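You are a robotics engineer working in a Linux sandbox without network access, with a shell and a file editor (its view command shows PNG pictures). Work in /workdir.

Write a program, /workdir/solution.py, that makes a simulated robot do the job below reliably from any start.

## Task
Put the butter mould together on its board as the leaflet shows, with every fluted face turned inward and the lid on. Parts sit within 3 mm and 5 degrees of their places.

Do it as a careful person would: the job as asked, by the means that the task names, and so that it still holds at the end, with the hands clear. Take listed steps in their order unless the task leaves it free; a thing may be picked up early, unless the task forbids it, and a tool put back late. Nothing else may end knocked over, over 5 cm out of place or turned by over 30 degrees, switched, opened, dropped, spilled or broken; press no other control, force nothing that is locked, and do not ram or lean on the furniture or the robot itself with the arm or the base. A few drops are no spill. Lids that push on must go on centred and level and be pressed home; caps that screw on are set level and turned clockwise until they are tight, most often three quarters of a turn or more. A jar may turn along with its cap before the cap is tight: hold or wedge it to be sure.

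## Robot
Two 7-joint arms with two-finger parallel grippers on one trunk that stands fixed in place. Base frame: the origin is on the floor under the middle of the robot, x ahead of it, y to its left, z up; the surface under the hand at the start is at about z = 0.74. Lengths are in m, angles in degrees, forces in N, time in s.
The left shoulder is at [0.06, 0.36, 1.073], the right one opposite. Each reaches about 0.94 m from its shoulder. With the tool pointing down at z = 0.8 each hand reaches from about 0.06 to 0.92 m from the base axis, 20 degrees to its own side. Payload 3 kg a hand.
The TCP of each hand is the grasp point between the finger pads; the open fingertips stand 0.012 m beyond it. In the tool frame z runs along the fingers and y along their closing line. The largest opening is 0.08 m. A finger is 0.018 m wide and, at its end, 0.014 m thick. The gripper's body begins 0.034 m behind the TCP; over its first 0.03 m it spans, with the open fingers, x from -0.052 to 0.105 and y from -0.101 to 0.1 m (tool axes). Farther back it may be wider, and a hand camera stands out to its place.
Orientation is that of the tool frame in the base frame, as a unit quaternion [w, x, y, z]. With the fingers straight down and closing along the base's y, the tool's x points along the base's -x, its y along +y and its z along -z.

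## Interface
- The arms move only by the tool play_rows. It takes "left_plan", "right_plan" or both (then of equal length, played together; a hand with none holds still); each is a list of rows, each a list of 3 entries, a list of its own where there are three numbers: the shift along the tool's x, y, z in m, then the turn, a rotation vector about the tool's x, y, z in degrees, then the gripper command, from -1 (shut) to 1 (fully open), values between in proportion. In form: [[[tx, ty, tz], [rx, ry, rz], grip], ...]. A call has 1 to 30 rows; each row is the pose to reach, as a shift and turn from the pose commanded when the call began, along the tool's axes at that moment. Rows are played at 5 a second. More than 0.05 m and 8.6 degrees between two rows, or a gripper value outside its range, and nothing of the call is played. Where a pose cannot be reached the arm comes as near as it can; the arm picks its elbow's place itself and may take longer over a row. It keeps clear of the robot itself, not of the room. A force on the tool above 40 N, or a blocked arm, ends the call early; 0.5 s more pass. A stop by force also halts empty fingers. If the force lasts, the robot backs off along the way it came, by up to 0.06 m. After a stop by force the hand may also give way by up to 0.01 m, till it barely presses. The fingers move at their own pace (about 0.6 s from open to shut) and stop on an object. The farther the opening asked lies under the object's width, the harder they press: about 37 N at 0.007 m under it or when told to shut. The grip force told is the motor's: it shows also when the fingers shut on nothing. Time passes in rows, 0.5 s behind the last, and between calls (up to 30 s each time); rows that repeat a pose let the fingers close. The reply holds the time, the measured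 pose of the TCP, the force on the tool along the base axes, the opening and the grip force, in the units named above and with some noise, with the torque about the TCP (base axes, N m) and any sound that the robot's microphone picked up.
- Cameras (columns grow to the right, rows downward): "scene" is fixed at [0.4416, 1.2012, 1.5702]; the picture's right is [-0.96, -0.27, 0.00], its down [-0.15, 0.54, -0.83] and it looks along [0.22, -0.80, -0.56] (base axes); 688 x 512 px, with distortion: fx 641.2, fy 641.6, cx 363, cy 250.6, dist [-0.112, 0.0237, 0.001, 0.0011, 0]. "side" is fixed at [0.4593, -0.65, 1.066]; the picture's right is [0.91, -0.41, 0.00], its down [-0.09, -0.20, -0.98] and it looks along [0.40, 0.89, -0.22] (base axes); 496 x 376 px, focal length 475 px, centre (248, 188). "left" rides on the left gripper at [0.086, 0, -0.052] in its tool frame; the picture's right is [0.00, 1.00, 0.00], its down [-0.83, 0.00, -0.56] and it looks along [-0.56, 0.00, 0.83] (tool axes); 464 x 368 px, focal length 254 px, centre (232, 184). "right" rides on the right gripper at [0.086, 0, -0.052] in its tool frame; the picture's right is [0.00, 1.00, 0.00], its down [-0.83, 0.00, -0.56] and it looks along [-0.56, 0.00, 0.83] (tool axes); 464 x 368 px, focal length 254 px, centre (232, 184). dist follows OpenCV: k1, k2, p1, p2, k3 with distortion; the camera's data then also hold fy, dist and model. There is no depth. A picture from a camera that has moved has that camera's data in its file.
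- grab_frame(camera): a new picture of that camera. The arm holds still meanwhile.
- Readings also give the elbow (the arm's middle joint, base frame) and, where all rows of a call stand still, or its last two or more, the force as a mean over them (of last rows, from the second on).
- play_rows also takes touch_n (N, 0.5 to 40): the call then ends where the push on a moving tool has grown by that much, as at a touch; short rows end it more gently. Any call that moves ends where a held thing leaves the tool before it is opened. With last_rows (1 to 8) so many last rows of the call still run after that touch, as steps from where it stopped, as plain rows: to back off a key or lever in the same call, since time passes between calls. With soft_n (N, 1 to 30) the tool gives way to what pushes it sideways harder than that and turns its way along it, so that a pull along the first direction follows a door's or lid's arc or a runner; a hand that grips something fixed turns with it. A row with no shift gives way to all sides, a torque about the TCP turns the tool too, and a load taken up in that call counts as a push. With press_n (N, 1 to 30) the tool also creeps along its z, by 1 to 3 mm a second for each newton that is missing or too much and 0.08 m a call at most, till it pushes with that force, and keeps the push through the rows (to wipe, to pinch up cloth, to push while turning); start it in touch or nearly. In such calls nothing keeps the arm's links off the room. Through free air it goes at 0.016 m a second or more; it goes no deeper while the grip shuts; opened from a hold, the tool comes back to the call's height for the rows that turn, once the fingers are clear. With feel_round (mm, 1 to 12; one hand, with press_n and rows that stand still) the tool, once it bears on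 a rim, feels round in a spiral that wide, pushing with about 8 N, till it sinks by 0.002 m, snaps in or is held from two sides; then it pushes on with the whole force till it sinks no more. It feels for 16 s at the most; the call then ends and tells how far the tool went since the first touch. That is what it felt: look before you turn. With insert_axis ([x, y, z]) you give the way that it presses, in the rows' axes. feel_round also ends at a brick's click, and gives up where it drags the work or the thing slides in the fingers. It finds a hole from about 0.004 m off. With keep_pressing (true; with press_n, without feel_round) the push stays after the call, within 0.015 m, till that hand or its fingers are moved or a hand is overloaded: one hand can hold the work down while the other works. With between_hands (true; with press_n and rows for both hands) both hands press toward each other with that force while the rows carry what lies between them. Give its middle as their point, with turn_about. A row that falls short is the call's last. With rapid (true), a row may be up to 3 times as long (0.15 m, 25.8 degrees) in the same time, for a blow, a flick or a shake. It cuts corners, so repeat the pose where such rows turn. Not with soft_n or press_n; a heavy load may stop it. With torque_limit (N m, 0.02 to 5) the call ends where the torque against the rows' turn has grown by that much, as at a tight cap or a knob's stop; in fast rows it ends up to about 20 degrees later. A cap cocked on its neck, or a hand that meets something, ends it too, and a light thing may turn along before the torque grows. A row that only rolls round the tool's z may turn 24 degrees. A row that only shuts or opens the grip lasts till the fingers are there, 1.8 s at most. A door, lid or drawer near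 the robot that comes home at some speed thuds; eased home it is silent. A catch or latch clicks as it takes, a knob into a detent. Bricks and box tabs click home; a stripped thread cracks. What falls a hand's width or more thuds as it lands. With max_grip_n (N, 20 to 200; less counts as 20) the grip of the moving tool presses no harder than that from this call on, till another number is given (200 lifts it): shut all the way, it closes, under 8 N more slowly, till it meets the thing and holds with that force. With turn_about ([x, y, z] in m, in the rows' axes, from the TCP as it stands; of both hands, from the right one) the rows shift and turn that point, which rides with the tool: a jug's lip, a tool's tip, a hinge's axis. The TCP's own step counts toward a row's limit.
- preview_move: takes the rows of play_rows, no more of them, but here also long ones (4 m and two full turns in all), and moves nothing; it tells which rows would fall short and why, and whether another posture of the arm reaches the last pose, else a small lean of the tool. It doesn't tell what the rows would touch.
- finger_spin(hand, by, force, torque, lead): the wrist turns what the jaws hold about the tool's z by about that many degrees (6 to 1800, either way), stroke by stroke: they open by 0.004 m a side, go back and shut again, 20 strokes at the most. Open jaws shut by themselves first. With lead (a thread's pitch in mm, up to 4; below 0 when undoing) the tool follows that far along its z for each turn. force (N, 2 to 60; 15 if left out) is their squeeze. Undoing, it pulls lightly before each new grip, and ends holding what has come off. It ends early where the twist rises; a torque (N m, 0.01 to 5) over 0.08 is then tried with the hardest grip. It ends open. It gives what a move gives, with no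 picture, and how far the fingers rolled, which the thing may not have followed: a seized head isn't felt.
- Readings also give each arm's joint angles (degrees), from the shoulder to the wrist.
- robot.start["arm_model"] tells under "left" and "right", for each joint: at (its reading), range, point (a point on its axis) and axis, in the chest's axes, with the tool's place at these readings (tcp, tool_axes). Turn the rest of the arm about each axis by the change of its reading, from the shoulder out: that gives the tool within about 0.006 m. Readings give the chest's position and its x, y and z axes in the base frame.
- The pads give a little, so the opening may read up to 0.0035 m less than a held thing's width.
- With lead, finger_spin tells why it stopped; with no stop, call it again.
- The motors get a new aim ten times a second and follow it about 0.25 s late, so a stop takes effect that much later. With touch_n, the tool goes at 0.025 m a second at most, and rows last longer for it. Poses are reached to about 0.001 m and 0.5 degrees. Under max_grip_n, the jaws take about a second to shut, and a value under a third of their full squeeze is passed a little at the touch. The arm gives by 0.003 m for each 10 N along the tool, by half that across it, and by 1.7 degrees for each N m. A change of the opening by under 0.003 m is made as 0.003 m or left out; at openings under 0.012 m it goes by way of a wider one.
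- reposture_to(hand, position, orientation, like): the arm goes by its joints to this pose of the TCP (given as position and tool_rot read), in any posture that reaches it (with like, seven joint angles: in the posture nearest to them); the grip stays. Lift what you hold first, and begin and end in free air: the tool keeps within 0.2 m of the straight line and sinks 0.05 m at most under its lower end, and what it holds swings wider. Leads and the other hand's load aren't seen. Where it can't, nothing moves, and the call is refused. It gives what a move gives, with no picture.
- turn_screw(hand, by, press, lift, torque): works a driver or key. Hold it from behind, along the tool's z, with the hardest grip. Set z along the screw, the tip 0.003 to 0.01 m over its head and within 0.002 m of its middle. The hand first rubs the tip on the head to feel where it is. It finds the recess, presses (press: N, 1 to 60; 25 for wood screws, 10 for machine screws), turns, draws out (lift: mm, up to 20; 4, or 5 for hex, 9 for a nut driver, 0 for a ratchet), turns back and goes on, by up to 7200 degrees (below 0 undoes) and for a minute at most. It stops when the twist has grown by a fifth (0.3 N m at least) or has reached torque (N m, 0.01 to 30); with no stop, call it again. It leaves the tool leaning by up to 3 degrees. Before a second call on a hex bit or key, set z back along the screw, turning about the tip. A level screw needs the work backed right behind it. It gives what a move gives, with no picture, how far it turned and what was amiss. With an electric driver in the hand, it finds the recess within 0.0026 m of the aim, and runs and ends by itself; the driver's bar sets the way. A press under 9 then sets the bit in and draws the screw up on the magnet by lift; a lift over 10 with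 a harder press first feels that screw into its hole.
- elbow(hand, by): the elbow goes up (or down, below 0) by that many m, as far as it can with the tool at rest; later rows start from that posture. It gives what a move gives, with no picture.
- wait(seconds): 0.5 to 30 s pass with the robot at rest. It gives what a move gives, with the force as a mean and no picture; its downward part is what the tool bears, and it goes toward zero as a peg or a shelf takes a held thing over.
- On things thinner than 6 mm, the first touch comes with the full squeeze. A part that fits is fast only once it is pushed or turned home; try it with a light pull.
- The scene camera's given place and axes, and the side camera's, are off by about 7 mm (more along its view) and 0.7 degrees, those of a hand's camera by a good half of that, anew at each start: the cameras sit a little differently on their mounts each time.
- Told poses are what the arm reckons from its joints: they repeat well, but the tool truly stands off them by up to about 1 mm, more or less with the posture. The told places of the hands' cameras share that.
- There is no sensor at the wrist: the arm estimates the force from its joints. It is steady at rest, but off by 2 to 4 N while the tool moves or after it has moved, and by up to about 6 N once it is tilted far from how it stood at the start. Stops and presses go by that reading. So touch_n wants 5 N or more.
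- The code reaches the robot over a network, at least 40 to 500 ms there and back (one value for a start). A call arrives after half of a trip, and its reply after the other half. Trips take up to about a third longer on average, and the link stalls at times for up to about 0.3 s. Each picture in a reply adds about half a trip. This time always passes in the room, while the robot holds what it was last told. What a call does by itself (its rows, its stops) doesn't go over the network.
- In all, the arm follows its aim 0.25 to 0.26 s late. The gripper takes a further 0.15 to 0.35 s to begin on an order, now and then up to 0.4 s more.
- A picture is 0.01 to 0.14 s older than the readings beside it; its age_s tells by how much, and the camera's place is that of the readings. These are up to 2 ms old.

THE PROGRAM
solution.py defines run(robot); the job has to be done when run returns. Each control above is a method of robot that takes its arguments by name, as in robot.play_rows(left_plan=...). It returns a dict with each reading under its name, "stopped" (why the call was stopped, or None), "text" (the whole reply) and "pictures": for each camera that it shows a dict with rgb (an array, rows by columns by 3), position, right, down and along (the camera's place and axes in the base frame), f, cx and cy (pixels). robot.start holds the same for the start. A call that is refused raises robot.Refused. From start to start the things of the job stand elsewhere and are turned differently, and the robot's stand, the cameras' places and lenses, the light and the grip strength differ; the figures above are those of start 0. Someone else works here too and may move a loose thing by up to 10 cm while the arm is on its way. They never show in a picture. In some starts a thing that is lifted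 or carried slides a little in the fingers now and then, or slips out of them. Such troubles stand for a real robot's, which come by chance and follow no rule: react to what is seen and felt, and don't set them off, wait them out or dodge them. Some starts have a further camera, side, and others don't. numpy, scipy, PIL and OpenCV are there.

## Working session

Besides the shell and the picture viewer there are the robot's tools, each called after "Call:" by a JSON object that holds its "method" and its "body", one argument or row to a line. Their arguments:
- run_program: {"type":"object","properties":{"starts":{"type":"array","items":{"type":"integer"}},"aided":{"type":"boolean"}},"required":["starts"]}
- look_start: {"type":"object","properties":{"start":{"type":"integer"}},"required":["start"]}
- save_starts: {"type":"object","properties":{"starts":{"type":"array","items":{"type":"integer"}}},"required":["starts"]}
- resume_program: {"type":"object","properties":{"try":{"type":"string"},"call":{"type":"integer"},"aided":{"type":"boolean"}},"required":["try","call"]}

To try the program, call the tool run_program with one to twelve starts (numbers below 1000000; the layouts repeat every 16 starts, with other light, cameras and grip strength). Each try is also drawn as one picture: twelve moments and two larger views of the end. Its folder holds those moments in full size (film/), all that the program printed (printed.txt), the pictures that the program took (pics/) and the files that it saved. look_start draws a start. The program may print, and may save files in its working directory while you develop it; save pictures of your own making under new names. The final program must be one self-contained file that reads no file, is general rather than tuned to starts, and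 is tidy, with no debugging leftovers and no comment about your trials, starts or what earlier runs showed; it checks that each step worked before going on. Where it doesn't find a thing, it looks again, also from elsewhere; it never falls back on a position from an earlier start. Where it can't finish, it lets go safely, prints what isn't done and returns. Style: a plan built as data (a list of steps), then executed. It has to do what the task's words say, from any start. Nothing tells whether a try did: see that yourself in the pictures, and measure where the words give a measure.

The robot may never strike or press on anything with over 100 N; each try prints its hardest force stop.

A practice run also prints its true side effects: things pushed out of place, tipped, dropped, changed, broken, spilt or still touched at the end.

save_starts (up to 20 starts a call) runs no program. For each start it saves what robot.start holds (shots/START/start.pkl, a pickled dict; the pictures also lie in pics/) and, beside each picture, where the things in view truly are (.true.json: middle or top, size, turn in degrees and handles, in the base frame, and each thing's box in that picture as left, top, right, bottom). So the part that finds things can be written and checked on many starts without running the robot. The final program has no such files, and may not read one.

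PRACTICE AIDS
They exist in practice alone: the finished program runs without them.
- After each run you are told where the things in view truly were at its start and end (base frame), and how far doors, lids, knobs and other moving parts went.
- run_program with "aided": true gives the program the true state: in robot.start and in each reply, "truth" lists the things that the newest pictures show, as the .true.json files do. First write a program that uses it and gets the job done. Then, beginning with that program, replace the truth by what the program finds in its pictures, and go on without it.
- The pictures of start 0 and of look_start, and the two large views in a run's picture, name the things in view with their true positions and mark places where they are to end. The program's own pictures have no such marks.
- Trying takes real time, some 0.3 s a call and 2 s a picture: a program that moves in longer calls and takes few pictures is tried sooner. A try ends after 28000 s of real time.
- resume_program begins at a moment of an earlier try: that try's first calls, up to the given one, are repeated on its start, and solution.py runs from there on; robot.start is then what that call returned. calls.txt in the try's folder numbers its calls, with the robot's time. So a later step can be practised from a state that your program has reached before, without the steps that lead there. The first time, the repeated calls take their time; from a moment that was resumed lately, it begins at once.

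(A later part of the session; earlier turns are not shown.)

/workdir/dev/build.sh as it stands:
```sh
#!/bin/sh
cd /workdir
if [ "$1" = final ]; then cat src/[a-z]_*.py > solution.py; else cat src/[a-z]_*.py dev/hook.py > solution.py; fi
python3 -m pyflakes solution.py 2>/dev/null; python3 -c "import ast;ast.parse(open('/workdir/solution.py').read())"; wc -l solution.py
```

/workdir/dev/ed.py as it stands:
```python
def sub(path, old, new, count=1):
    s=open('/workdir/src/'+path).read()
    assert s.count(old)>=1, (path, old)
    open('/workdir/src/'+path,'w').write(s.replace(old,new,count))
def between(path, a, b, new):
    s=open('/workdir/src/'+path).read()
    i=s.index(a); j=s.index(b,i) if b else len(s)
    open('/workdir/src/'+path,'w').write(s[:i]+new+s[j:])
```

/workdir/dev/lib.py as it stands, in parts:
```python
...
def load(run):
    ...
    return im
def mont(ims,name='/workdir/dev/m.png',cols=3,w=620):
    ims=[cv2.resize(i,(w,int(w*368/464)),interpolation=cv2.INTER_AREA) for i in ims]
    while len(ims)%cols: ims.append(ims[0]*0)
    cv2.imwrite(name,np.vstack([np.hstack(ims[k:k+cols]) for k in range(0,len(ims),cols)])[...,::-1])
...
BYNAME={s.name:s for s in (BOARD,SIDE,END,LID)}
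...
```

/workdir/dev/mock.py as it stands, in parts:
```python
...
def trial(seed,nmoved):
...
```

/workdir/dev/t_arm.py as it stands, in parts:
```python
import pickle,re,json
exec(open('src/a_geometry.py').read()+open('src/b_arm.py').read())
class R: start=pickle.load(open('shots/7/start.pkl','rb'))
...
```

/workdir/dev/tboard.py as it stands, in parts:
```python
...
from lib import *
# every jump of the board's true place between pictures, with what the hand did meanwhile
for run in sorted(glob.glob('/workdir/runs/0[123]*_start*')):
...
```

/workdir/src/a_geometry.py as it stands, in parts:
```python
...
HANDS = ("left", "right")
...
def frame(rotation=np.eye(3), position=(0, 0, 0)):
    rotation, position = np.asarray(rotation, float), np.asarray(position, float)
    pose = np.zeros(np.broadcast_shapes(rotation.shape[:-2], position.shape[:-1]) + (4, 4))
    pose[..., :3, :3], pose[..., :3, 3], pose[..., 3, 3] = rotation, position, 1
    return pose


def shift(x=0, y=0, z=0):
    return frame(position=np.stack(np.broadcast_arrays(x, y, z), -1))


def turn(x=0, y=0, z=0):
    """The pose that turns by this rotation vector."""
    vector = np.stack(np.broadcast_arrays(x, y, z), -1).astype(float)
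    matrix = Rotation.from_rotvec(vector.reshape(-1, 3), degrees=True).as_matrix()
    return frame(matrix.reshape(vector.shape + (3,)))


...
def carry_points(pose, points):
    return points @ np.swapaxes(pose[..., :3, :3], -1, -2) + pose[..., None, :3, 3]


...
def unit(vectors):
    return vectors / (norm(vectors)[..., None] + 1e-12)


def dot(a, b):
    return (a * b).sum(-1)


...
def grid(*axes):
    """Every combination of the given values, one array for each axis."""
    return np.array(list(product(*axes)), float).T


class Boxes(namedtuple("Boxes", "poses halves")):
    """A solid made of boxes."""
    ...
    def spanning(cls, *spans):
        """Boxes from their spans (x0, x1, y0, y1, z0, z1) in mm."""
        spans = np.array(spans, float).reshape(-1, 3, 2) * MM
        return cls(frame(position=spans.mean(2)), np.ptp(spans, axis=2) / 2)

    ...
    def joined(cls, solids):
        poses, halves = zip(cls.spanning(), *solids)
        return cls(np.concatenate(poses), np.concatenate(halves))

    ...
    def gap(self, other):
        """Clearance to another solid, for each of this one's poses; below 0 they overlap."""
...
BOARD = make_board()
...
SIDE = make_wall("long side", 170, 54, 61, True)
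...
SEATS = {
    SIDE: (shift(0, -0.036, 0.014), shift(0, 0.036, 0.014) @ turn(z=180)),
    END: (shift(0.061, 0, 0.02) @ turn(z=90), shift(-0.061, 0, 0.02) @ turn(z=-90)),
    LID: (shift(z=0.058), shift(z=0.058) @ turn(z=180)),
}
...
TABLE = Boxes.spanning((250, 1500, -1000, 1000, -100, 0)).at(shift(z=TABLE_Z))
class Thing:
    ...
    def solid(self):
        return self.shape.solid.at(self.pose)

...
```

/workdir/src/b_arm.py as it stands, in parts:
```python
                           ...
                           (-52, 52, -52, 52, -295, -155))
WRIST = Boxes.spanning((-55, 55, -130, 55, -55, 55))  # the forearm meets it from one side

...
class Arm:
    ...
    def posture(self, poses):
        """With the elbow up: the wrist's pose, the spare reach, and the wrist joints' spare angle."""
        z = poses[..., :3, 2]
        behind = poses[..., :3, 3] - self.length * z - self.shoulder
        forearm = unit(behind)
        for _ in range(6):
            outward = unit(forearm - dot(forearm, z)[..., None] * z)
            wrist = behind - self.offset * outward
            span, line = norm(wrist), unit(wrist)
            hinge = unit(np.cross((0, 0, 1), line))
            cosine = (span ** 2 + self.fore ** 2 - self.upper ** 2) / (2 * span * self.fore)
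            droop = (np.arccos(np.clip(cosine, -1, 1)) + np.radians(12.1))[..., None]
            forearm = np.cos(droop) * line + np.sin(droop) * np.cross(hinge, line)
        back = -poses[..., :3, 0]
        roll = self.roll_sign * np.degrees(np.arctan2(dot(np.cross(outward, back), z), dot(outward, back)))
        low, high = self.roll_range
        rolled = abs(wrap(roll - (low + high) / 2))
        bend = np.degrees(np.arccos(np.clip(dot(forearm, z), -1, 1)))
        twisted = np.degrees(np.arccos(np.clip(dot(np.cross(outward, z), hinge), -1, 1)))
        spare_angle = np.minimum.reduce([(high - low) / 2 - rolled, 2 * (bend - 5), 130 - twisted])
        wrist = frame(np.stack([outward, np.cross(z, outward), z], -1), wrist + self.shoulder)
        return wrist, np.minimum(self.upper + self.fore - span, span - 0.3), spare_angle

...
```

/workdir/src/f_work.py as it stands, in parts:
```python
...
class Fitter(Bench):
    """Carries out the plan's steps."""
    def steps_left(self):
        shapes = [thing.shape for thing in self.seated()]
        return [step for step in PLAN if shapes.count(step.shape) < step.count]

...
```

Call:
{"method": "resume_program", "body": {
  "try": "033_start137",
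  "call": 83,
  "aided": true
}}

```text
start 137: the program ran to its end; ended at 222 s after 2 calls; force stops 0; side effects: none; picture: runs/034_start137/film.png
truly, at the start (base frame, m): mould board middle [0.682, 0.093, 0.75], turned -38.0 degrees; long mould side middle [0.656, 0.359, 0.767], turned -118.0 degrees; long mould side middle [0.694, -0.139, 0.767], turned 90.0 degrees; short mould end middle [0.924, 0.132, 0.764], turned -124.0 degrees; short mould end middle [0.765, 0.286, 0.764], turned 88.0 degrees; mould lid middle [0.905, 0.343, 0.764], turned -154.0 degrees
truly, at the end (base frame, m): mould board middle [0.681, 0.094, 0.75], turned -38.0 degrees; long mould side middle [0.659, 0.065, 0.781], turned 142.0 degrees; long mould side middle [0.704, 0.122, 0.781], turned -38.0 degrees; short mould end middle [0.924, 0.132, 0.764], turned -124.0 degrees; short mould end middle [0.634, 0.131, 0.784], turned 52.0 degrees; mould lid middle [0.905, 0.343, 0.764], turned -154.0 degrees; leaflet middle [1.102, -0.018, 0.873], turned -91.0 degrees; seal middle [0.71, -0.83, 0.747], turned -90.0 degrees
{'left_position': [0.8757, 0.1332, 0.8332], 'left_force': [0.2, -2.1, -1.6], 'left_wrist_torque': [0.19, 0.05, -0.22], 'left_width': 0.0421, 'left_grasp_force': 0.1, 'left_joint angles': [8.2, 62.7, 7.9, 67.7, -59.3, 15.7, -67.8], 'left_elbow': [0.3728, 0.3031, 1.145], "left joints allow a turn about the tool's z of": [140.0, -250.0]} None
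```

Call:
{"method": "resume_program", "body": {
  "try": "033_start137",
  "call": 85,
  "aided": true
}}

```text
start 137: the program ran to its end; ended at 227 s after 2 calls; force stops 0; side effects: mould side1 is still touched; picture: runs/035_start137/film.png
truly, at the start (base frame, m): mould board middle [0.682, 0.093, 0.75], turned -38.0 degrees; long mould side middle [0.656, 0.359, 0.767], turned -118.0 degrees; long mould side middle [0.694, -0.139, 0.767], turned 90.0 degrees; short mould end middle [0.924, 0.132, 0.764], turned -124.0 degrees; short mould end middle [0.765, 0.286, 0.764], turned 88.0 degrees; mould lid middle [0.905, 0.343, 0.764], turned -154.0 degrees
truly, at the end (base frame, m): mould board middle [0.686, 0.085, 0.75], turned -38.0 degrees; long mould side middle [0.663, 0.056, 0.781], turned 142.0 degrees; long mould side middle [0.708, 0.112, 0.781], turned -38.0 degrees; short mould end middle [0.924, 0.132, 0.764], turned -124.0 degrees; short mould end middle [0.638, 0.122, 0.784], turned 52.0 degrees; mould lid middle [0.905, 0.343, 0.764], turned -154.0 degrees; leaflet middle [1.102, -0.018, 0.873], turned -91.0 degrees; seal middle [0.71, -0.83, 0.747], turned -90.0 degrees
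{'left_position': [0.9242, 0.1337, 0.7873], 'left_force': [-1.3, -1.7, 0.2], 'left_wrist_torque': [0.17, 0.02, -0.09], 'left_width': 0.0421, 'left_grasp_force': 0.1, 'left_joint angles': [10.0, 90.3, 16.8, 26.7, -46.6, 27.0, -91.5], 'left_elbow': [0.3668, 0.2821, 0.993], "left joints allow a turn about the tool's z of": [120.0, -220.0]} None
```

```bash
cd /workdir; cp dev/final_v2.py solution.py; md5sum solution.py; ls runs/035_start137 runs/035_start137/pics; python3 - <<'E'
import pickle,numpy as np
log,S=pickle.load(open('/workdir/runs/032_start121/log.pkl','rb'))
m=log[0][2]['arm_model']['left']
for k,v in m.items(): print(k,np.round(v,3).tolist())
E
```

```text
cd7a6514d96665184631c5b69f54b9ac  solution.py
runs/035_start137:
calls.txt
film
film.png
pics
printed.txt
solution.py

runs/035_start137/pics:
114_scene.json
114_scene.png
115_side.json
115_side.png
at [6.69, -11.65, 5.66, 129.09, 1.3, 62.61, 11.59]
range [[-164.0, 164.0], [-99.0, 99.0], [-164.0, 164.0], [6.0, 174.0], [-164.0, 164.0], [-33.0, 179.0], [-209.0, 119.0]]
point [[0.06, 0.36, 0.0], [0.06, 0.36, 0.0], [-0.003, 0.367, 0.31], [0.076, 0.35, 0.326], [0.446, 0.272, 0.222], [0.446, 0.272, 0.222], [0.532, 0.254, 0.115]]
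axis [[0.0, 0.0, -1.0], [0.116, 0.993, 0.0], [0.201, -0.024, -0.979], [0.212, 0.977, 0.02], [-0.869, 0.179, 0.462], [0.202, 0.98, -0.0], [0.002, -0.0, 1.0]]Traceback (most recent call last):
  File "<stdin>", line 4, in <module>
    return _wrapfunc(a, 'round', decimals=decimals, out=out)
    return _wrapit(obj, method, *args, **kwds)
    result = getattr(arr, method)(*args, **kwds)
numpy._core._exceptions._UFuncOutputCastingError: Cannot cast ufunc 'multiply' output from dtype('float64') to dtype('bool') with casting rule 'same_kind'
```

View /workdir/runs/035_start137/film.png

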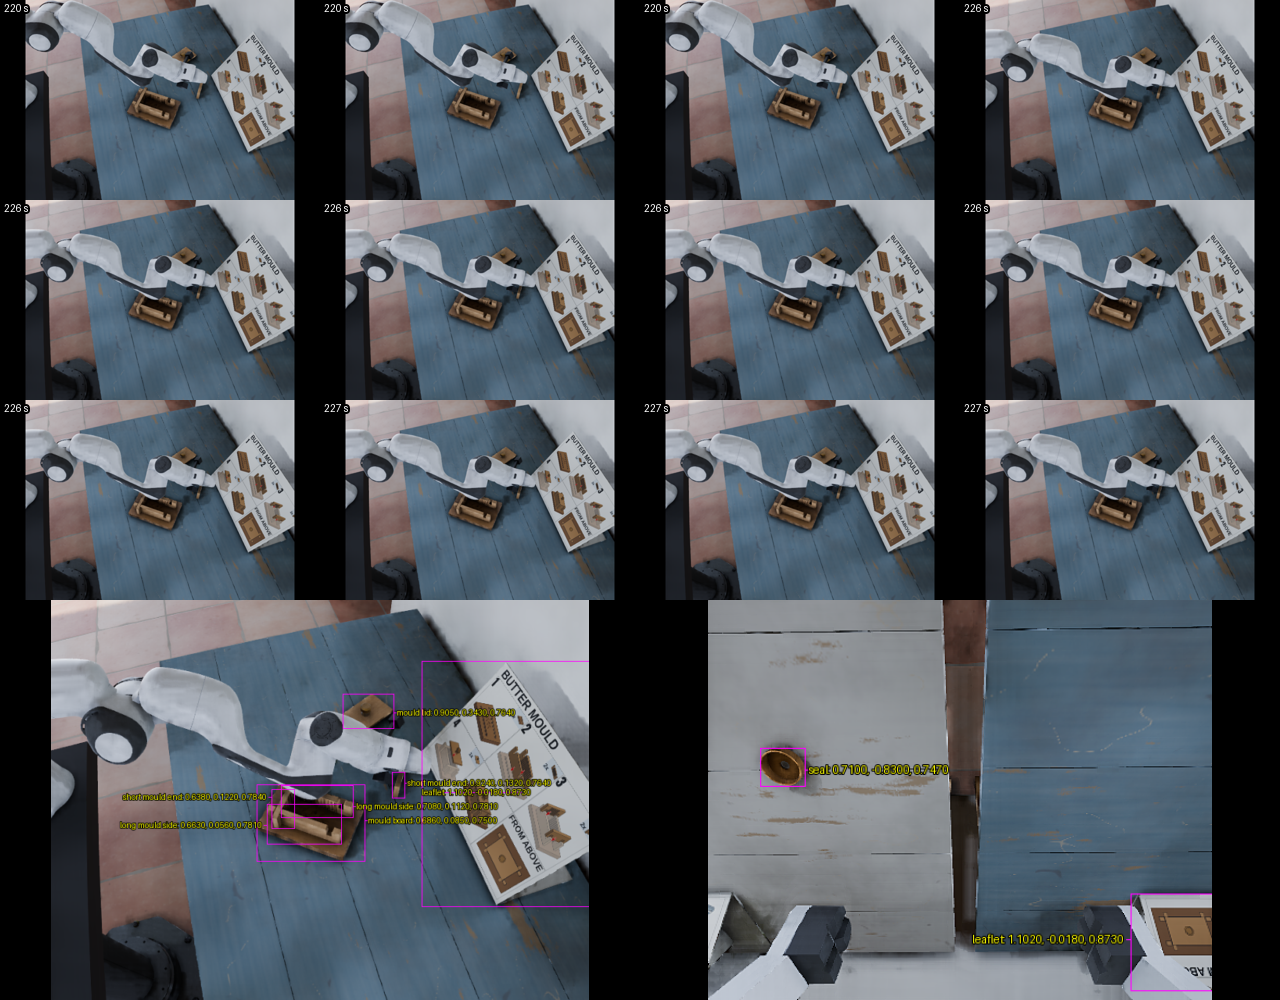

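```bash
cd /workdir; cat > dev/twrist.py <<'E'
import sys; sys.path.insert(0,'/workdir/dev')
from lib import *
def fk(model,q,chest):
    T=np.eye(4); pts=[]; axs=[]
    for p,a,at,x in zip(model['point'],model['axis'],model['at'],q):
        p=np.array(p)+chest; pts.append((T@[*p,1])[:3]); axs.append(T[:3,:3]@a)
        T=T@shift(*p)@turn(*(np.array(a)*(x-at)))@shift(*-p)
    tool=T@frame(np.array(model['tool_axes']).T,np.array(model['tcp'])+chest)
    return np.array(pts),np.array(axs),tool
def real_wrist(arm,model,q,chest):
    pts,axs,tool=fk(model,q,chest); z=tool[:3,2]
    out=unit((tool[:3,3]-pts[4])-dot(tool[:3,3]-pts[4],z)*z)
    return frame(np.stack([out,np.cross(z,out),z],-1),pts[4]),tool
if __name__=='__main__':
    log,S=pickle.load(open('/workdir/runs/032_start121/log.pkl','rb'))
    class R: start=log[0][2]
    F=Fitter(R); A=F.arms[0]; model=R.start['arm_model']['left']; chest=np.array(R.start['chest position'])
    B=shift(.681,.094,.74)@turn(z=-38); mould=Boxes.joined([BOARD.solid.at(B),*[SIDE.solid.at(B@s) for s in SEATS[SIDE]]])
    for q in ([8.2,62.7,7.9,67.7,-59.3,15.7,-67.8],[10,90.3,16.8,26.7,-46.6,27,-91.5],[22,86,-18,38,0,18,-103]):
        W,tool=real_wrist(A,model,q,chest); M,re,an=A.posture(tool)
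        print(tool[:3,3],tool[:3,2],'\n real',W[:3,3],-W[:3,1],WRIST.at(W).gap(mould).round(3),'\n model',M[:3,3],-M[:3,1],WRIST.at(M).gap(mould).round(3),re.round(3),an.round(0))
E
OMP_NUM_THREADS=1 python3 dev/twrist.py
```

```text
[0.876 0.134 0.833] [ 0.662  0.007 -0.75 ] 
 real [0.708 0.21  0.962] [0.663 0.461 0.59 ] 0.079 
 model [0.715 0.214 0.968] [0.698 0.36  0.619] 0.088 0.04 18.0
[0.924 0.133 0.786] [ 0.663  0.005 -0.749] 
 real [0.736 0.188 0.896] [0.47  0.776 0.421] 0.031 
 model [0.734 0.184 0.894] [0.442 0.805 0.396] 0.032 0.001 36.0
[0.921 0.138 0.776] [ 0.664  0.008 -0.747] 
 real [0.724 0.176 0.879] [0.336 0.89  0.308] 0.008 
 model [0.732 0.192 0.885] [0.467 0.776 0.423] 0.033 0.002 31.0
```

```bash
cd /workdir; cat > dev/twrist2.py <<'E'
import sys; sys.path.insert(0,'/workdir/dev')
from twrist import *
def proj(p,pts):
    R=np.stack([p['right'],p['down'],p['along']]); l=(pts-p['position'])@R.T
    K=np.array([[p['f'],0,p['cx']],[0,p.get('fy',p['f']),p['cy']],[0,0,1.]])
    return cv2.projectPoints(l,np.zeros(3),np.zeros(3),K,np.array(p.get('dist',[0]*5),float))[0][:,0]
def box(im,p,S,col,sc):
    c=grid(*[(-1,1)]*3).T
    for pose,half in zip(*S):
        px=proj(p,carry_points(pose,c*half))*sc
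        for i in range(8):
            for j in range(i):
                if abs(c[i]-c[j]).sum()==2: cv2.line(im,tuple(px[i].astype(int)),tuple(px[j].astype(int)),col,1,cv2.LINE_AA)
MIR=Boxes.spanning((-55,55,-55,130,-55,55)); ims=[]
log,S=pickle.load(open('/workdir/runs/032_start121/log.pkl','rb')); st=log[0][2]; chest=np.array(st['chest position'])
def add(p,rgb,qs,model):
    sc=800/rgb.shape[1]; im=cv2.resize(rgb,None,fx=sc,fy=sc,interpolation=cv2.INTER_CUBIC)
    for h,q in qs.items():
        W,_=real_wrist(None,model[h],q,chest); box(im,p,WRIST.at(W),(255,0,0),sc); box(im,p,MIR.at(W),(0,255,0),sc)
    ims.append(np.pad(im,((0,max(0,520-len(im))),(0,0),(0,0)))[:520])
for n in ('114_scene','115_side'):
    d='/workdir/runs/035_start137/pics/'+n; add(json.load(open(d+'.json')),cv2.imread(d+'.png')[...,::-1].copy(),{'left':[10,90.3,16.8,26.7,-46.6,27,-91.5]},st['arm_model'])
for r in ('032_start121','032_start126'):
    s=pickle.load(open(f'/workdir/runs/{r}/log.pkl','rb'))[0][0][2]; p=s['pictures']['scene']
    add(p,np.array(p['rgb']),{h:s[h+'_joint angles'] for h in HANDS},s['arm_model'])
cv2.imwrite('/workdir/dev/m.png',np.vstack([np.hstack(ims[:2]),np.hstack(ims[2:])])[...,::-1])
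for h in HANDS: print(h,np.round(st['arm_model'][h]['axis'],2).tolist(),st['arm_model'][h]['range'][6])
E
OMP_NUM_THREADS=1 python3 dev/twrist2.py
```

```text
left [[0.0, 0.0, -1.0], [0.12, 0.99, 0.0], [0.2, -0.02, -0.98], [0.21, 0.98, 0.02], [-0.87, 0.18, 0.46], [0.2, 0.98, -0.0], [0.0, -0.0, 1.0]] [-209.0, 119.0]
right [[0.0, 0.0, 1.0], [-0.24, 0.97, 0.0], [-0.0, -0.0, 1.0], [-0.3, 0.95, -0.0], [0.8, 0.25, -0.54], [-0.3, 0.95, 0.0], [0.0, 0.0, -1.0]] [-209.0, 119.0]
```

View /workdir/dev/m.png

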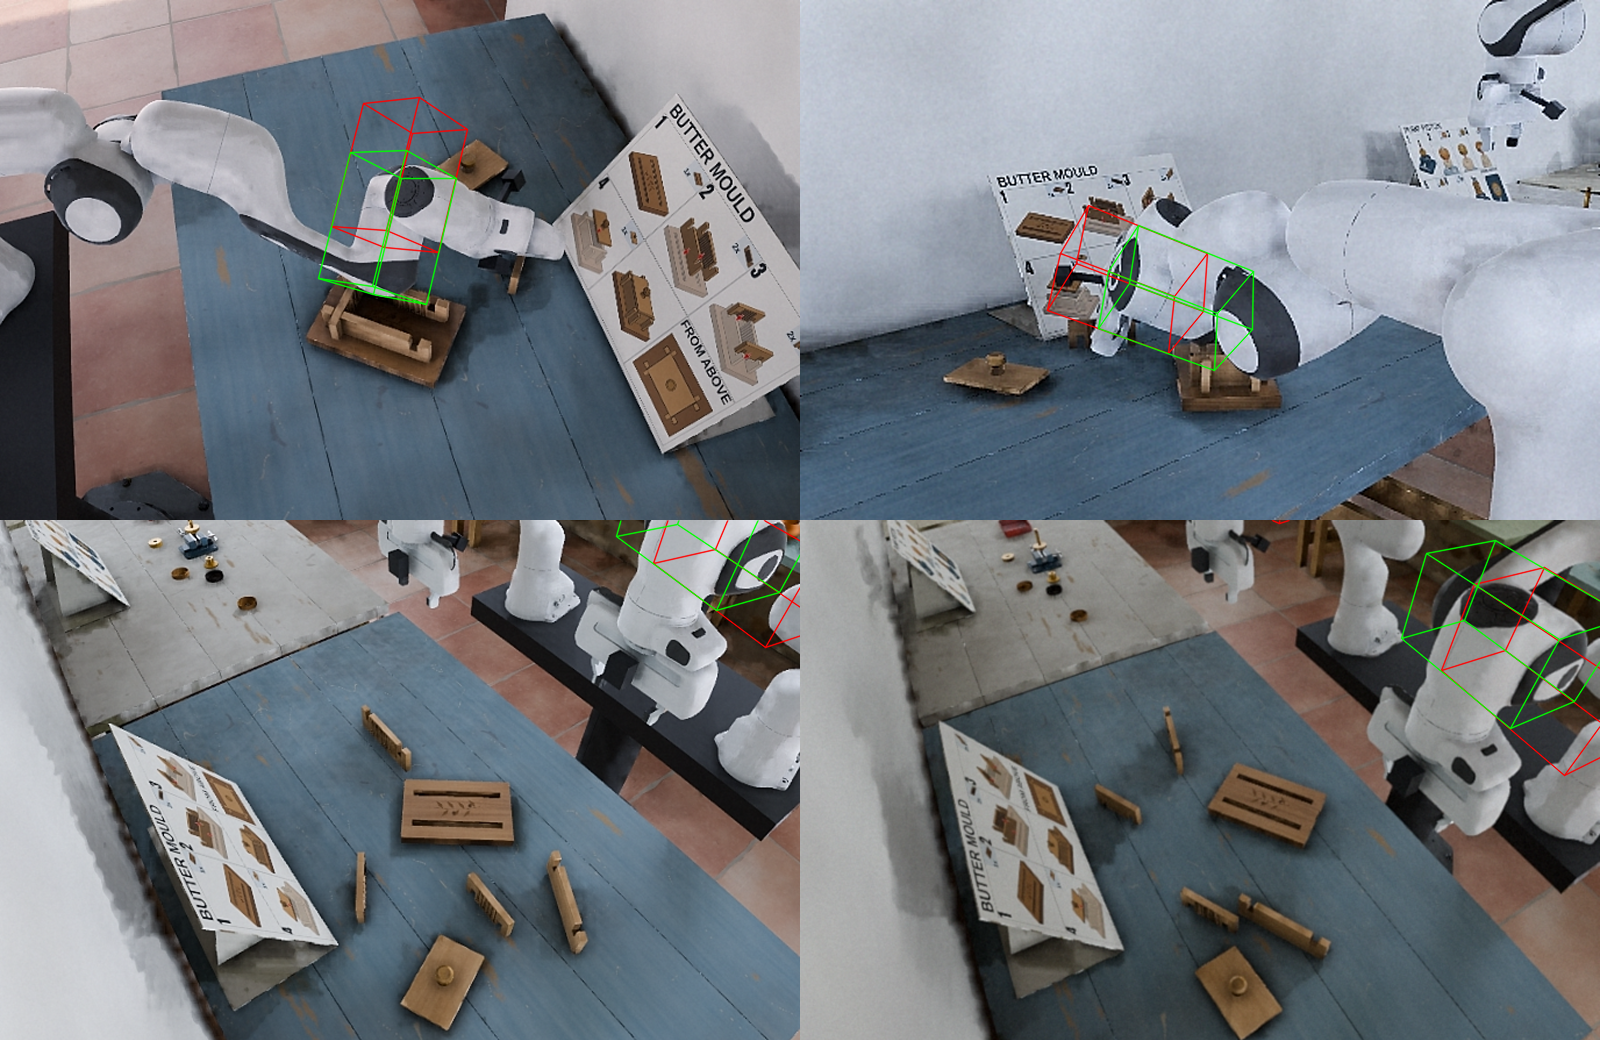

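```bash
cd /workdir; cat > dev/twrist3.py <<'E'
exec(open('/workdir/dev/twrist2.py').read().split("for n in ('114_scene'")[0])
for f in sorted(glob.glob('/workdir/runs/032_start*/log.pkl')):
    s=pickle.load(open(f,'rb'))[0][0][2]
    for c in ('scene','side'):
        if c in s['pictures'] and len(ims)<2:
            p=s['pictures'][c]; W,_=real_wrist(None,s['arm_model']['right'],s['right_joint angles'],chest)
            px=proj(p,W[None,:3,3])[0]/np.array(p['rgb']).shape[1::-1]
            if (px>.12).all() and (px<.8).all(): add(p,np.array(p['rgb']),{'right':s['right_joint angles']},s['arm_model']); print(f,c)
cv2.imwrite('/workdir/dev/m.png',np.hstack(ims)[...,::-1])
E
export OMP_NUM_THREADS=1; python3 dev/twrist3.py
cat > /tmp/e.py <<'E'
exec(open('/workdir/dev/ed.py').read())
sub('b_arm.py','''# the forearm meets it from one side''','''# the forearm meets it from the robot's inner side''')
sub('b_arm.py','''        wrist = frame(np.stack([outward, np.cross(z, outward), z], -1), wrist + self.shoulder)
''','''        mirrored = -self.side * z
        wrist = frame(np.stack([outward, np.cross(mirrored, outward), mirrored], -1), wrist + self.shoulder)
''')
E
python3 /tmp/e.py; cat > dev/mock0.py <<'E'
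src=open('/workdir/dev/mock.py').read().split("if __name__")[0]; exec(src)
MOST_MOVES=14
for seed in range(int(sys.argv[1]),32,2):
    F=trial(seed,0); print(seed,*F.trace,'LEFT' if F.steps_left() else '',flush=True)
E
(python3 dev/mock0.py 0 > /tmp/m0.txt 2>&1 &); python3 dev/mock0.py 1 > /tmp/m1.txt 2>&1; sleep 8; sort -n /tmp/m0.txt /tmp/m1.txt | cut -c1-200
```

```text
/workdir/runs/032_start120/log.pkl scene
/workdir/runs/032_start123/log.pkl scene
0 llong 0 llong 4 lshort0 lshort15 llid0 
1 rlong 0 llong 17 rlong 2 rshort0 rshort5 llid2 
2 DRAG llong 1 rlong 1 rshort0 rshort6 llid8 
3 rlong 0 llong 0 lshort0 rshort5 llid8 
4 llong 0 rlong 1 lshort0 lshort15 llid0 
5 llong 0 rlong 1 rshort0 lshort11 llid0 
6 llong 0 rlong 1 rshort0 lshort2 llid2 
7 llong 0 rlong 1 lshort0 rshort7 llid1 
8 llong 0 llong 12 lshort0 lshort3 llid8 
9 rlong 0 llong 0 lshort0 lshort16 llid2 
10 llong 0 rlong 12 rshort0 lshort0 llid1 
11 llong 0 rlong 0 rshort0 lshort0 llid10 
12 rlong 0 llong 8 rshort1 lshort17 rshort2 llid4 
13 llong 0 rlong 4 lshort0 rshort0 llid0 
14 rlong 0 llong 2 lshort0 rshort7 llid1 
15 rlong 0 llong 0 lshort0 rshort6 llid0 
16 llong 0 llong 4 lshort0 lshort15 llid0 
17 rlong 0 llong 17 rlong 2 rshort0 lshort2 llid2 
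18 DRAG llong 1 rlong 1 rshort0 rshort6 llid8 
19 rlong 0 llong 0 lshort0 rshort5 llid8 
20 llong 0 rlong 3 rshort0 lshort11 llid0 
21 llong 0 rlong 1 rshort0 lshort11 llid0 
22 llong 0 llong 8 rshort0 lshort2 llid2 
23 llong 0 rlong 1 lshort0 rshort7 llid1 
24 llong 0 llong 12 lshort0 lshort9 llid8 
25 rlong 0 llong 0 lshort0 lshort16 llid2 
26 llong 0 rlong 8 rshort0 lshort0 llid1 
27 llong 0 rlong 0 lshort0 rshort0 llid10 
28 rlong 0 llong 10 rshort1 lshort17 rshort2 llid4 
29 llong 0 rlong 0 lshort0 rshort0 llid0 
30 rlong 0 llong 2 lshort0 rshort7 llid1 
31 rlong 0 llong 0 rshort0 rshort6 llid0 
```

View /workdir/dev/m.png

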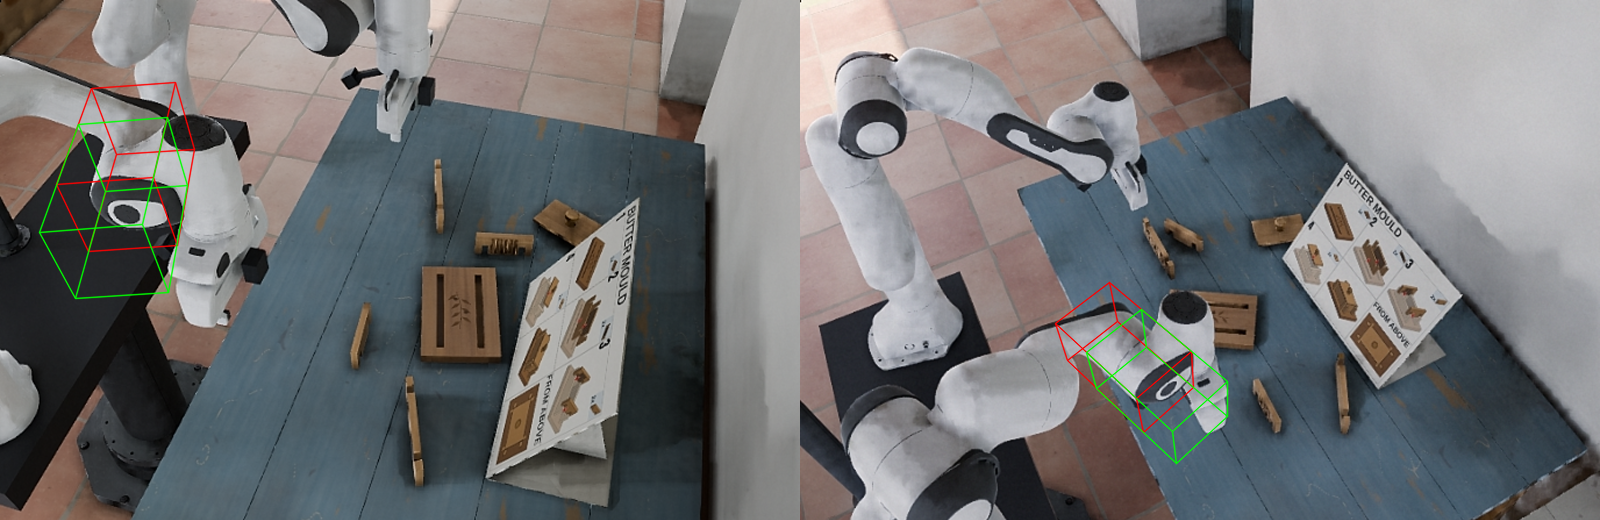

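```bash
cd /workdir; cat > dev/twrist4.py <<'E'
import sys; sys.path.insert(0,'/workdir/dev')
from twrist import *
rows=[]
for f in sorted(sum([glob.glob(f'/workdir/runs/{r}_start*/log.pkl') for r in sys.argv[1:]],[])):
    log,S=pickle.load(open(f,'rb'))
    class R: start=log[0][2]
    F=Fitter(R); A={a.name:a for a in F.arms}; chest=np.array(R.start['chest position']); worst=None
    for i,(n,k,r) in enumerate(log[1:],1):
        F.arms[0].link.readings.update(r)
        s=[s for s in S if s['call']<=i and s['things']]
        if n!='play_rows' or not s: continue
        h='left' if 'left_plan' in k else 'right'; a=A[h]
        W,_=real_wrist(a,R.start['arm_model'][h],r[h+'_joint angles'],chest)
        if W[2,3]>.98: continue
        if h=='left': W=W@turn(x=180)
        ob=Boxes.joined([TABLE,*[Boxes(*l) for l in s[-1]['leaflet']],*[BYNAME[n].solid.at(p) for n,p,_ in s[-1]['things']]])
        M=a.posture(a.pose)[0]; g,m=float(WRIST.at(W).gap(ob)),float(WRIST.at(M).gap(ob))
        low=lambda P:carry_points(P@WRIST.poses[0],grid(*[(-1,1)]*3).T*WRIST.halves[0])[:,2].min()
        rows.append((low(W)-low(M),low(M)))
        if worst is None or g<worst[0]: worst=(g,m,h,i)
    if worst and worst[0]<.025: print(f.split('/')[-2],int(f.split('start')[1].split('/')[0])%16,f'real {worst[0]*1e3:.0f} model {worst[1]*1e3:.0f}',*worst[2:])
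rows=np.array(rows); d=rows[rows[:,1]<.86,0]*1e3; print(len(d),np.percentile(d,[0,2,10,50,90,100]).round(1))
E
export OMP_NUM_THREADS=1; (timeout 570 python3 dev/mock.py 0 160 2 > /tmp/m0.txt 2>&1 &) ; python3 dev/twrist4.py 017 026 029 032; timeout 450 python3 dev/mock.py 1 160 2 > /tmp/m1.txt 2>&1; cat /tmp/m0.txt /tmp/m1.txt | cut -c1-260
```

```text
017_start51 3 real 13 model 14 left 103
017_start52 4 real 9 model 12 left 82
017_start53 5 real 1 model 4 left 77
017_start57 9 real -28 model -30 left 80
026_start84 4 real 2 model 1 left 167
026_start85 5 real 3 model 4 left 127
026_start89 9 real -26 model -32 left 155
026_start94 14 real 17 model 17 right 198
029_start101 5 real 2 model 5 left 94
029_start105 9 real -38 model -30 right 131
029_start96 0 real 24 model 22 left 77
029_start98 2 real 14 model 14 left 204
029_start99 3 real -49 model -51 left 180
032_start120 8 real -18 model -17 left 172
032_start121 9 real -26 model -36 left 160
032_start122 10 real 3 model 30 right 228
032_start126 14 real 21 model 18 right 195
032_start128 0 real 8 model 9 left 219
206 [-34.4 -24.4  -8.5  -0.9   2.1  14.9]
```

```bash
cd /workdir; export OMP_NUM_THREADS=1; pkill -f dev/mock.py; python3 dev/mock.py 0 160 2 > /tmp/m0.txt 2>&1 & python3 dev/mock.py 1 160 2 > /tmp/m1.txt 2>&1; wait; cat /tmp/m0.txt /tmp/m1.txt | cut -c1-260
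```

```text
done
done
```

```bash
cd /workdir; dev/build.sh final; python3 dev/lint.py; diff dev/final_v2.py solution.py; cp solution.py dev/final_v3.py; md5sum solution.py
```

```text
1602 solution.py
310c310
< WRIST = Boxes.spanning((-55, 55, -130, 55, -55, 55))  # the forearm meets it from one side
---
> WRIST = Boxes.spanning((-55, 55, -130, 55, -55, 55))  # the forearm meets it from the robot's inner side
404c404,405
<         wrist = frame(np.stack([outward, np.cross(z, outward), z], -1), wrist + self.shoulder)
---
>         mirrored = -self.side * z
>         wrist = frame(np.stack([outward, np.cross(mirrored, outward), mirrored], -1), wrist + self.shoulder)
badf474645b0ce3a0dacefe840b6f47e  solution.py
```

Call:
{"method": "run_program", "body": {
  "starts": [144,145,146,147,148,149,150,151,152,153,154,155]
}}

```text
start 144: the program ran to its end; ended at 314 s after 122 calls; force stops 0; side effects: none; picture: runs/036_start144/film.png
truly, at the start (base frame, m): mould board middle [0.73, 0.197, 0.75], turned -179.0 degrees; long mould side middle [0.674, 0.385, 0.767], turned -95.0 degrees; long mould side middle [0.768, -0.098, 0.767], turned 47.0 degrees; short mould end middle [0.897, 0.047, 0.764], turned -149.0 degrees; short mould end middle [0.74, 0.055, 0.764], turned -130.0 degrees; mould lid middle [0.804, 0.472, 0.764], turned -99.0 degrees
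truly, at the end (base frame, m): mould board middle [0.732, 0.196, 0.75], turned -179.0 degrees; long mould side middle [0.733, 0.16, 0.781], turned -179.0 degrees; long mould side middle [0.732, 0.232, 0.781], turned 1.0 degrees; short mould end middle [0.671, 0.195, 0.784], turned 91.0 degrees; short mould end middle [0.793, 0.197, 0.784], turned -89.0 degrees; mould lid middle [0.732, 0.196, 0.822], turned -179.0 degrees; seal middle [0.71, -0.78, 0.747], turned -90.0 degrees

start 145: the program ran to its end; ended at 641 s after 253 calls; force stops 0; side effects: none; picture: runs/036_start145/film.png
truly, at the start (base frame, m): mould board middle [0.791, -0.039, 0.75], turned 70.0 degrees; long mould side middle [0.769, 0.241, 0.767], turned -85.0 degrees; long mould side middle [0.84, -0.327, 0.767], turned 87.0 degrees; short mould end middle [0.76, -0.341, 0.764], turned -37.0 degrees; short mould end middle [0.607, 0.076, 0.764], turned 144.0 degrees; mould lid middle [0.864, 0.251, 0.764], turned 107.0 degrees
truly, at the end (base frame, m): mould board middle [0.789, -0.041, 0.75], turned 70.0 degrees; long mould side middle [0.823, -0.054, 0.781], turned -110.0 degrees; long mould side middle [0.755, -0.029, 0.781], turned 70.0 degrees; short mould end middle [0.768, -0.099, 0.784], turned 160.0 degrees; short mould end middle [0.81, 0.016, 0.784], turned -20.0 degrees; mould lid middle [0.788, -0.042, 0.822], turned 70.0 degrees
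Looking again: the short end does not sit right.
Looking again: the lid slipped out of the left hand.
Looking again: the lid is not where it was.
Looking again: the lid slipped out of the left hand.
Looking again: the lid slipped out of the left hand.

start 146: the program ran to its end; ended at 452 s after 185 calls; force stops 0; side effects: none; picture: runs/036_start146/film.png
truly, at the start (base frame, m): mould board middle [0.775, 0.024, 0.75], turned 167.0 degrees; long mould side middle [0.845, 0.296, 0.767], turned -72.0 degrees; long mould side middle [0.843, -0.268, 0.767], turned 80.0 degrees; short mould end middle [0.667, -0.188, 0.764], turned 100.0 degrees; short mould end middle [0.549, 0.129, 0.764], turned 113.0 degrees; mould lid middle [0.948, 0.266, 0.764], turned 88.0 degrees
truly, at the end (base frame, m): mould board middle [0.757, 0.017, 0.75], turned 168.0 degrees; long mould side middle [0.764, 0.052, 0.781], turned -12.0 degrees; long mould side middle [0.749, -0.018, 0.781], turned 168.0 degrees; short mould end middle [0.817, 0.004, 0.784], turned -102.0 degrees; short mould end middle [0.697, 0.03, 0.784], turned 78.0 degrees; mould lid middle [0.756, 0.018, 0.822], turned 168.0 degrees
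Looking again: the lid is not where it was.
Looking again: the lid slipped out of the left hand.

start 147: the program ran to its end; ended at 477 s after 213 calls; force stops 0; side effects: none; picture: runs/036_start147/film.png
truly, at the start (base frame, m): mould board middle [0.73, -0.035, 0.75], turned 162.0 degrees; long mould side middle [0.707, 0.238, 0.767], turned -49.0 degrees; long mould side middle [0.786, -0.254, 0.767], turned 46.0 degrees; short mould end middle [0.88, -0.153, 0.764], turned 87.0 degrees; short mould end middle [0.794, 0.153, 0.764], turned 91.0 degrees; mould lid middle [0.921, 0.114, 0.764], turned 86.0 degrees
truly, at the end (base frame, m): mould board middle [0.726, -0.038, 0.75], turned 162.0 degrees; long mould side middle [0.715, -0.072, 0.781], turned 162.0 degrees; long mould side middle [0.738, -0.004, 0.781], turned -18.0 degrees; short mould end middle [0.785, -0.057, 0.784], turned -108.0 degrees; short mould end middle [0.669, -0.019, 0.784], turned 72.0 degrees; mould lid middle [0.728, -0.038, 0.822], turned -18.0 degrees
Looking again: the long side did not go into its seat.
Looking again: the long side did not go into its seat.

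start 148: the program ran to its end; ended at 291 s after 118 calls; force stops 0; side effects: none; picture: runs/036_start148/film.png
truly, at the start (base frame, m): mould board middle [0.711, 0.145, 0.75], turned -135.0 degrees; long mould side middle [0.656, 0.407, 0.767], turned -114.0 degrees; long mould side middle [0.801, -0.107, 0.767], turned 84.0 degrees; short mould end middle [0.593, -0.105, 0.764], turned 59.0 degrees; short mould end middle [0.895, 0.165, 0.764], turned 105.0 degrees; mould lid middle [0.84, 0.372, 0.764], turned 10.0 degrees
truly, at the end (base frame, m): mould board middle [0.707, 0.143, 0.75], turned -135.0 degrees; long mould side middle [0.732, 0.118, 0.781], turned -135.0 degrees; long mould side middle [0.681, 0.168, 0.781], turned 45.0 degrees; short mould end middle [0.664, 0.1, 0.784], turned 135.0 degrees; short mould end middle [0.749, 0.187, 0.784], turned -45.0 degrees; mould lid middle [0.707, 0.143, 0.822], turned -135.0 degrees; seal middle [0.71, -0.78, 0.747], turned -90.0 degrees

start 149: the program ran to its end; ended at 298 s after 120 calls; force stops 0; side effects: none; picture: runs/036_start149/film.png
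truly, at the start (base frame, m): mould board middle [0.707, 0.062, 0.75], turned -176.0 degrees; long mould side middle [0.68, 0.238, 0.767], turned -110.0 degrees; long mould side middle [0.757, -0.129, 0.767], turned 50.0 degrees; short mould end middle [0.609, -0.12, 0.764], turned 124.0 degrees; short mould end middle [0.9, 0.1, 0.764], turned 38.0 degrees; mould lid middle [0.793, 0.382, 0.764], turned -85.0 degrees
truly, at the end (base frame, m): mould board middle [0.703, 0.063, 0.75], turned -176.0 degrees; long mould side middle [0.706, 0.028, 0.781], turned -176.0 degrees; long mould side middle [0.7, 0.1, 0.781], turned 4.0 degrees; short mould end middle [0.642, 0.059, 0.784], turned 94.0 degrees; short mould end middle [0.764, 0.068, 0.784], turned -85.0 degrees; mould lid middle [0.703, 0.064, 0.822], turned -176.0 degrees; seal middle [0.71, -0.88, 0.747], turned -90.0 degrees

start 150: the program ran to its end; ended at 290 s after 123 calls; force stops 0; side effects: none; picture: runs/036_start150/film.png
truly, at the start (base frame, m): mould board middle [0.724, 0.127, 0.75], turned 92.0 degrees; long mould side middle [0.757, 0.403, 0.767], turned -80.0 degrees; long mould side middle [0.789, -0.144, 0.767], turned 118.0 degrees; short mould end middle [0.656, -0.165, 0.764], turned 98.0 degrees; short mould end middle [0.584, 0.117, 0.764], turned -85.0 degrees; mould lid middle [0.884, 0.412, 0.764], turned 89.0 degrees
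truly, at the end (base frame, m): mould board middle [0.724, 0.129, 0.75], turned 92.0 degrees; long mould side middle [0.688, 0.128, 0.781], turned 92.0 degrees; long mould side middle [0.76, 0.13, 0.781], turned -88.0 degrees; short mould end middle [0.726, 0.069, 0.784], turned -178.0 degrees; short mould end middle [0.722, 0.19, 0.784], turned 2.0 degrees; mould lid middle [0.725, 0.129, 0.822], turned 92.0 degrees; seal middle [0.71, -0.78, 0.747], turned -90.0 degrees

start 151: the program ran to its end; ended at 593 s after 233 calls; force stops 0; side effects: none; picture: runs/036_start151/film.png
truly, at the start (base frame, m): mould board middle [0.54, 0.026, 0.75], turned 45.0 degrees; long mould side middle [0.702, 0.123, 0.767], turned -84.0 degrees; long mould side middle [0.857, -0.282, 0.767], turned 53.0 degrees; short mould end middle [0.882, -0.097, 0.764], turned -103.0 degrees; short mould end middle [0.617, 0.309, 0.764], turned 55.0 degrees; mould lid middle [0.81, 0.096, 0.764], turned -78.0 degrees
truly, at the end (base frame, m): mould board middle [0.539, 0.024, 0.75], turned 46.0 degrees; long mould side middle [0.565, -0.002, 0.781], turned -134.0 degrees; long mould side middle [0.514, 0.049, 0.781], turned 46.0 degrees; short mould end middle [0.497, -0.02, 0.784], turned 136.0 degrees; short mould end middle [0.582, 0.067, 0.784], turned -44.0 degrees; mould lid middle [0.539, 0.023, 0.822], turned 46.0 degrees
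Looking again: the long side did not go into its seat.
Looking again: the short end slipped out of the right hand.
Looking again: the short end is not where it was.

start 152: the program ran to its end; ended at 346 s after 150 calls; force stops 0; side effects: none; picture: runs/036_start152/film.png
truly, at the start (base frame, m): mould board middle [0.781, 0.048, 0.75], turned -76.0 degrees; long mould side middle [0.673, 0.33, 0.767], turned -74.0 degrees; long mould side middle [0.765, -0.219, 0.767], turned 110.0 degrees; short mould end middle [0.626, -0.058, 0.764], turned -85.0 degrees; short mould end middle [0.829, 0.228, 0.764], turned 11.0 degrees; mould lid middle [0.951, 0.328, 0.764], turned 153.0 degrees
truly, at the end (base frame, m): mould board middle [0.779, 0.048, 0.75], turned -76.0 degrees; long mould side middle [0.744, 0.039, 0.781], turned 104.0 degrees; long mould side middle [0.815, 0.057, 0.781], turned -76.0 degrees; short mould end middle [0.794, -0.011, 0.784], turned -166.0 degrees; short mould end middle [0.765, 0.107, 0.784], turned 14.0 degrees; mould lid middle [0.78, 0.049, 0.822], turned 103.0 degrees; seal middle [0.71, -0.88, 0.747], turned -90.0 degrees

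start 153: the program ran to its end; ended at 514 s after 198 calls; force stops 0; side effects: none; picture: runs/036_start153/film.png
truly, at the start (base frame, m): mould board middle [0.682, 0.093, 0.75], turned -38.0 degrees; long mould side middle [0.656, 0.359, 0.767], turned -118.0 degrees; long mould side middle [0.694, -0.139, 0.767], turned 90.0 degrees; short mould end middle [0.924, 0.132, 0.764], turned -124.0 degrees; short mould end middle [0.765, 0.286, 0.764], turned 88.0 degrees; mould lid middle [0.905, 0.343, 0.764], turned -154.0 degrees
truly, at the end (base frame, m): mould board middle [0.682, 0.096, 0.75], turned -39.0 degrees; long mould side middle [0.705, 0.124, 0.781], turned -39.0 degrees; long mould side middle [0.66, 0.068, 0.781], turned 141.0 degrees; short mould end middle [0.635, 0.134, 0.784], turned 52.0 degrees; short mould end middle [0.73, 0.058, 0.784], turned -129.0 degrees; mould lid middle [0.683, 0.095, 0.822], turned -39.0 degrees; seal middle [0.71, -0.83, 0.747], turned -90.0 degrees
Looking again: the long side slipped out of the right hand.
Looking again: the short end slipped out of the left hand.

start 154: the program ran to its end; ended at 411 s after 151 calls; force stops 0; side effects: none; picture: runs/036_start154/film.png
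truly, at the start (base frame, m): mould board middle [0.767, 0.016, 0.75], turned -93.0 degrees; long mould side middle [0.671, 0.281, 0.767], turned -71.0 degrees; long mould side middle [0.835, -0.212, 0.767], turned 97.0 degrees; short mould end middle [0.783, -0.194, 0.764], turned 102.0 degrees; short mould end middle [0.606, -0.007, 0.764], turned -85.0 degrees; mould lid middle [0.801, 0.207, 0.764], turned -87.0 degrees
truly, at the end (base frame, m): mould board middle [0.767, 0.016, 0.75], turned -93.0 degrees; long mould side middle [0.731, 0.019, 0.781], turned 87.0 degrees; long mould side middle [0.803, 0.015, 0.781], turned -93.0 degrees; short mould end middle [0.764, -0.044, 0.784], turned 177.0 degrees; short mould end middle [0.771, 0.078, 0.784], turned -3.0 degrees; mould lid middle [0.767, 0.016, 0.822], turned -93.0 degrees; seal middle [0.71, -0.88, 0.747], turned -90.0 degrees
Looking again: the lid is not where it was.

start 155: the program ran to its end; ended at 377 s after 150 calls; force stops 0; side effects: none; picture: runs/036_start155/film.png
truly, at the start (base frame, m): mould board middle [0.657, 0.071, 0.75], turned -33.0 degrees; long mould side middle [0.631, 0.309, 0.767], turned -91.0 degrees; long mould side middle [0.819, -0.244, 0.767], turned 62.0 degrees; short mould end middle [0.658, -0.193, 0.764], turned -94.0 degrees; short mould end middle [0.707, 0.321, 0.764], turned 117.0 degrees; mould lid middle [0.936, 0.233, 0.764], turned 164.0 degrees
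truly, at the end (base frame, m): mould board middle [0.656, 0.071, 0.75], turned -33.0 degrees; long mould side middle [0.675, 0.102, 0.781], turned -33.0 degrees; long mould side middle [0.636, 0.041, 0.781], turned 147.0 degrees; short mould end middle [0.707, 0.039, 0.784], turned -123.0 degrees; short mould end middle [0.604, 0.104, 0.784], turned 57.0 degrees; mould lid middle [0.656, 0.071, 0.822], turned 147.0 degrees; seal middle [0.71, -0.88, 0.747], turned -90.0 degrees
Looking again: the lid slipped out of the left hand.
```

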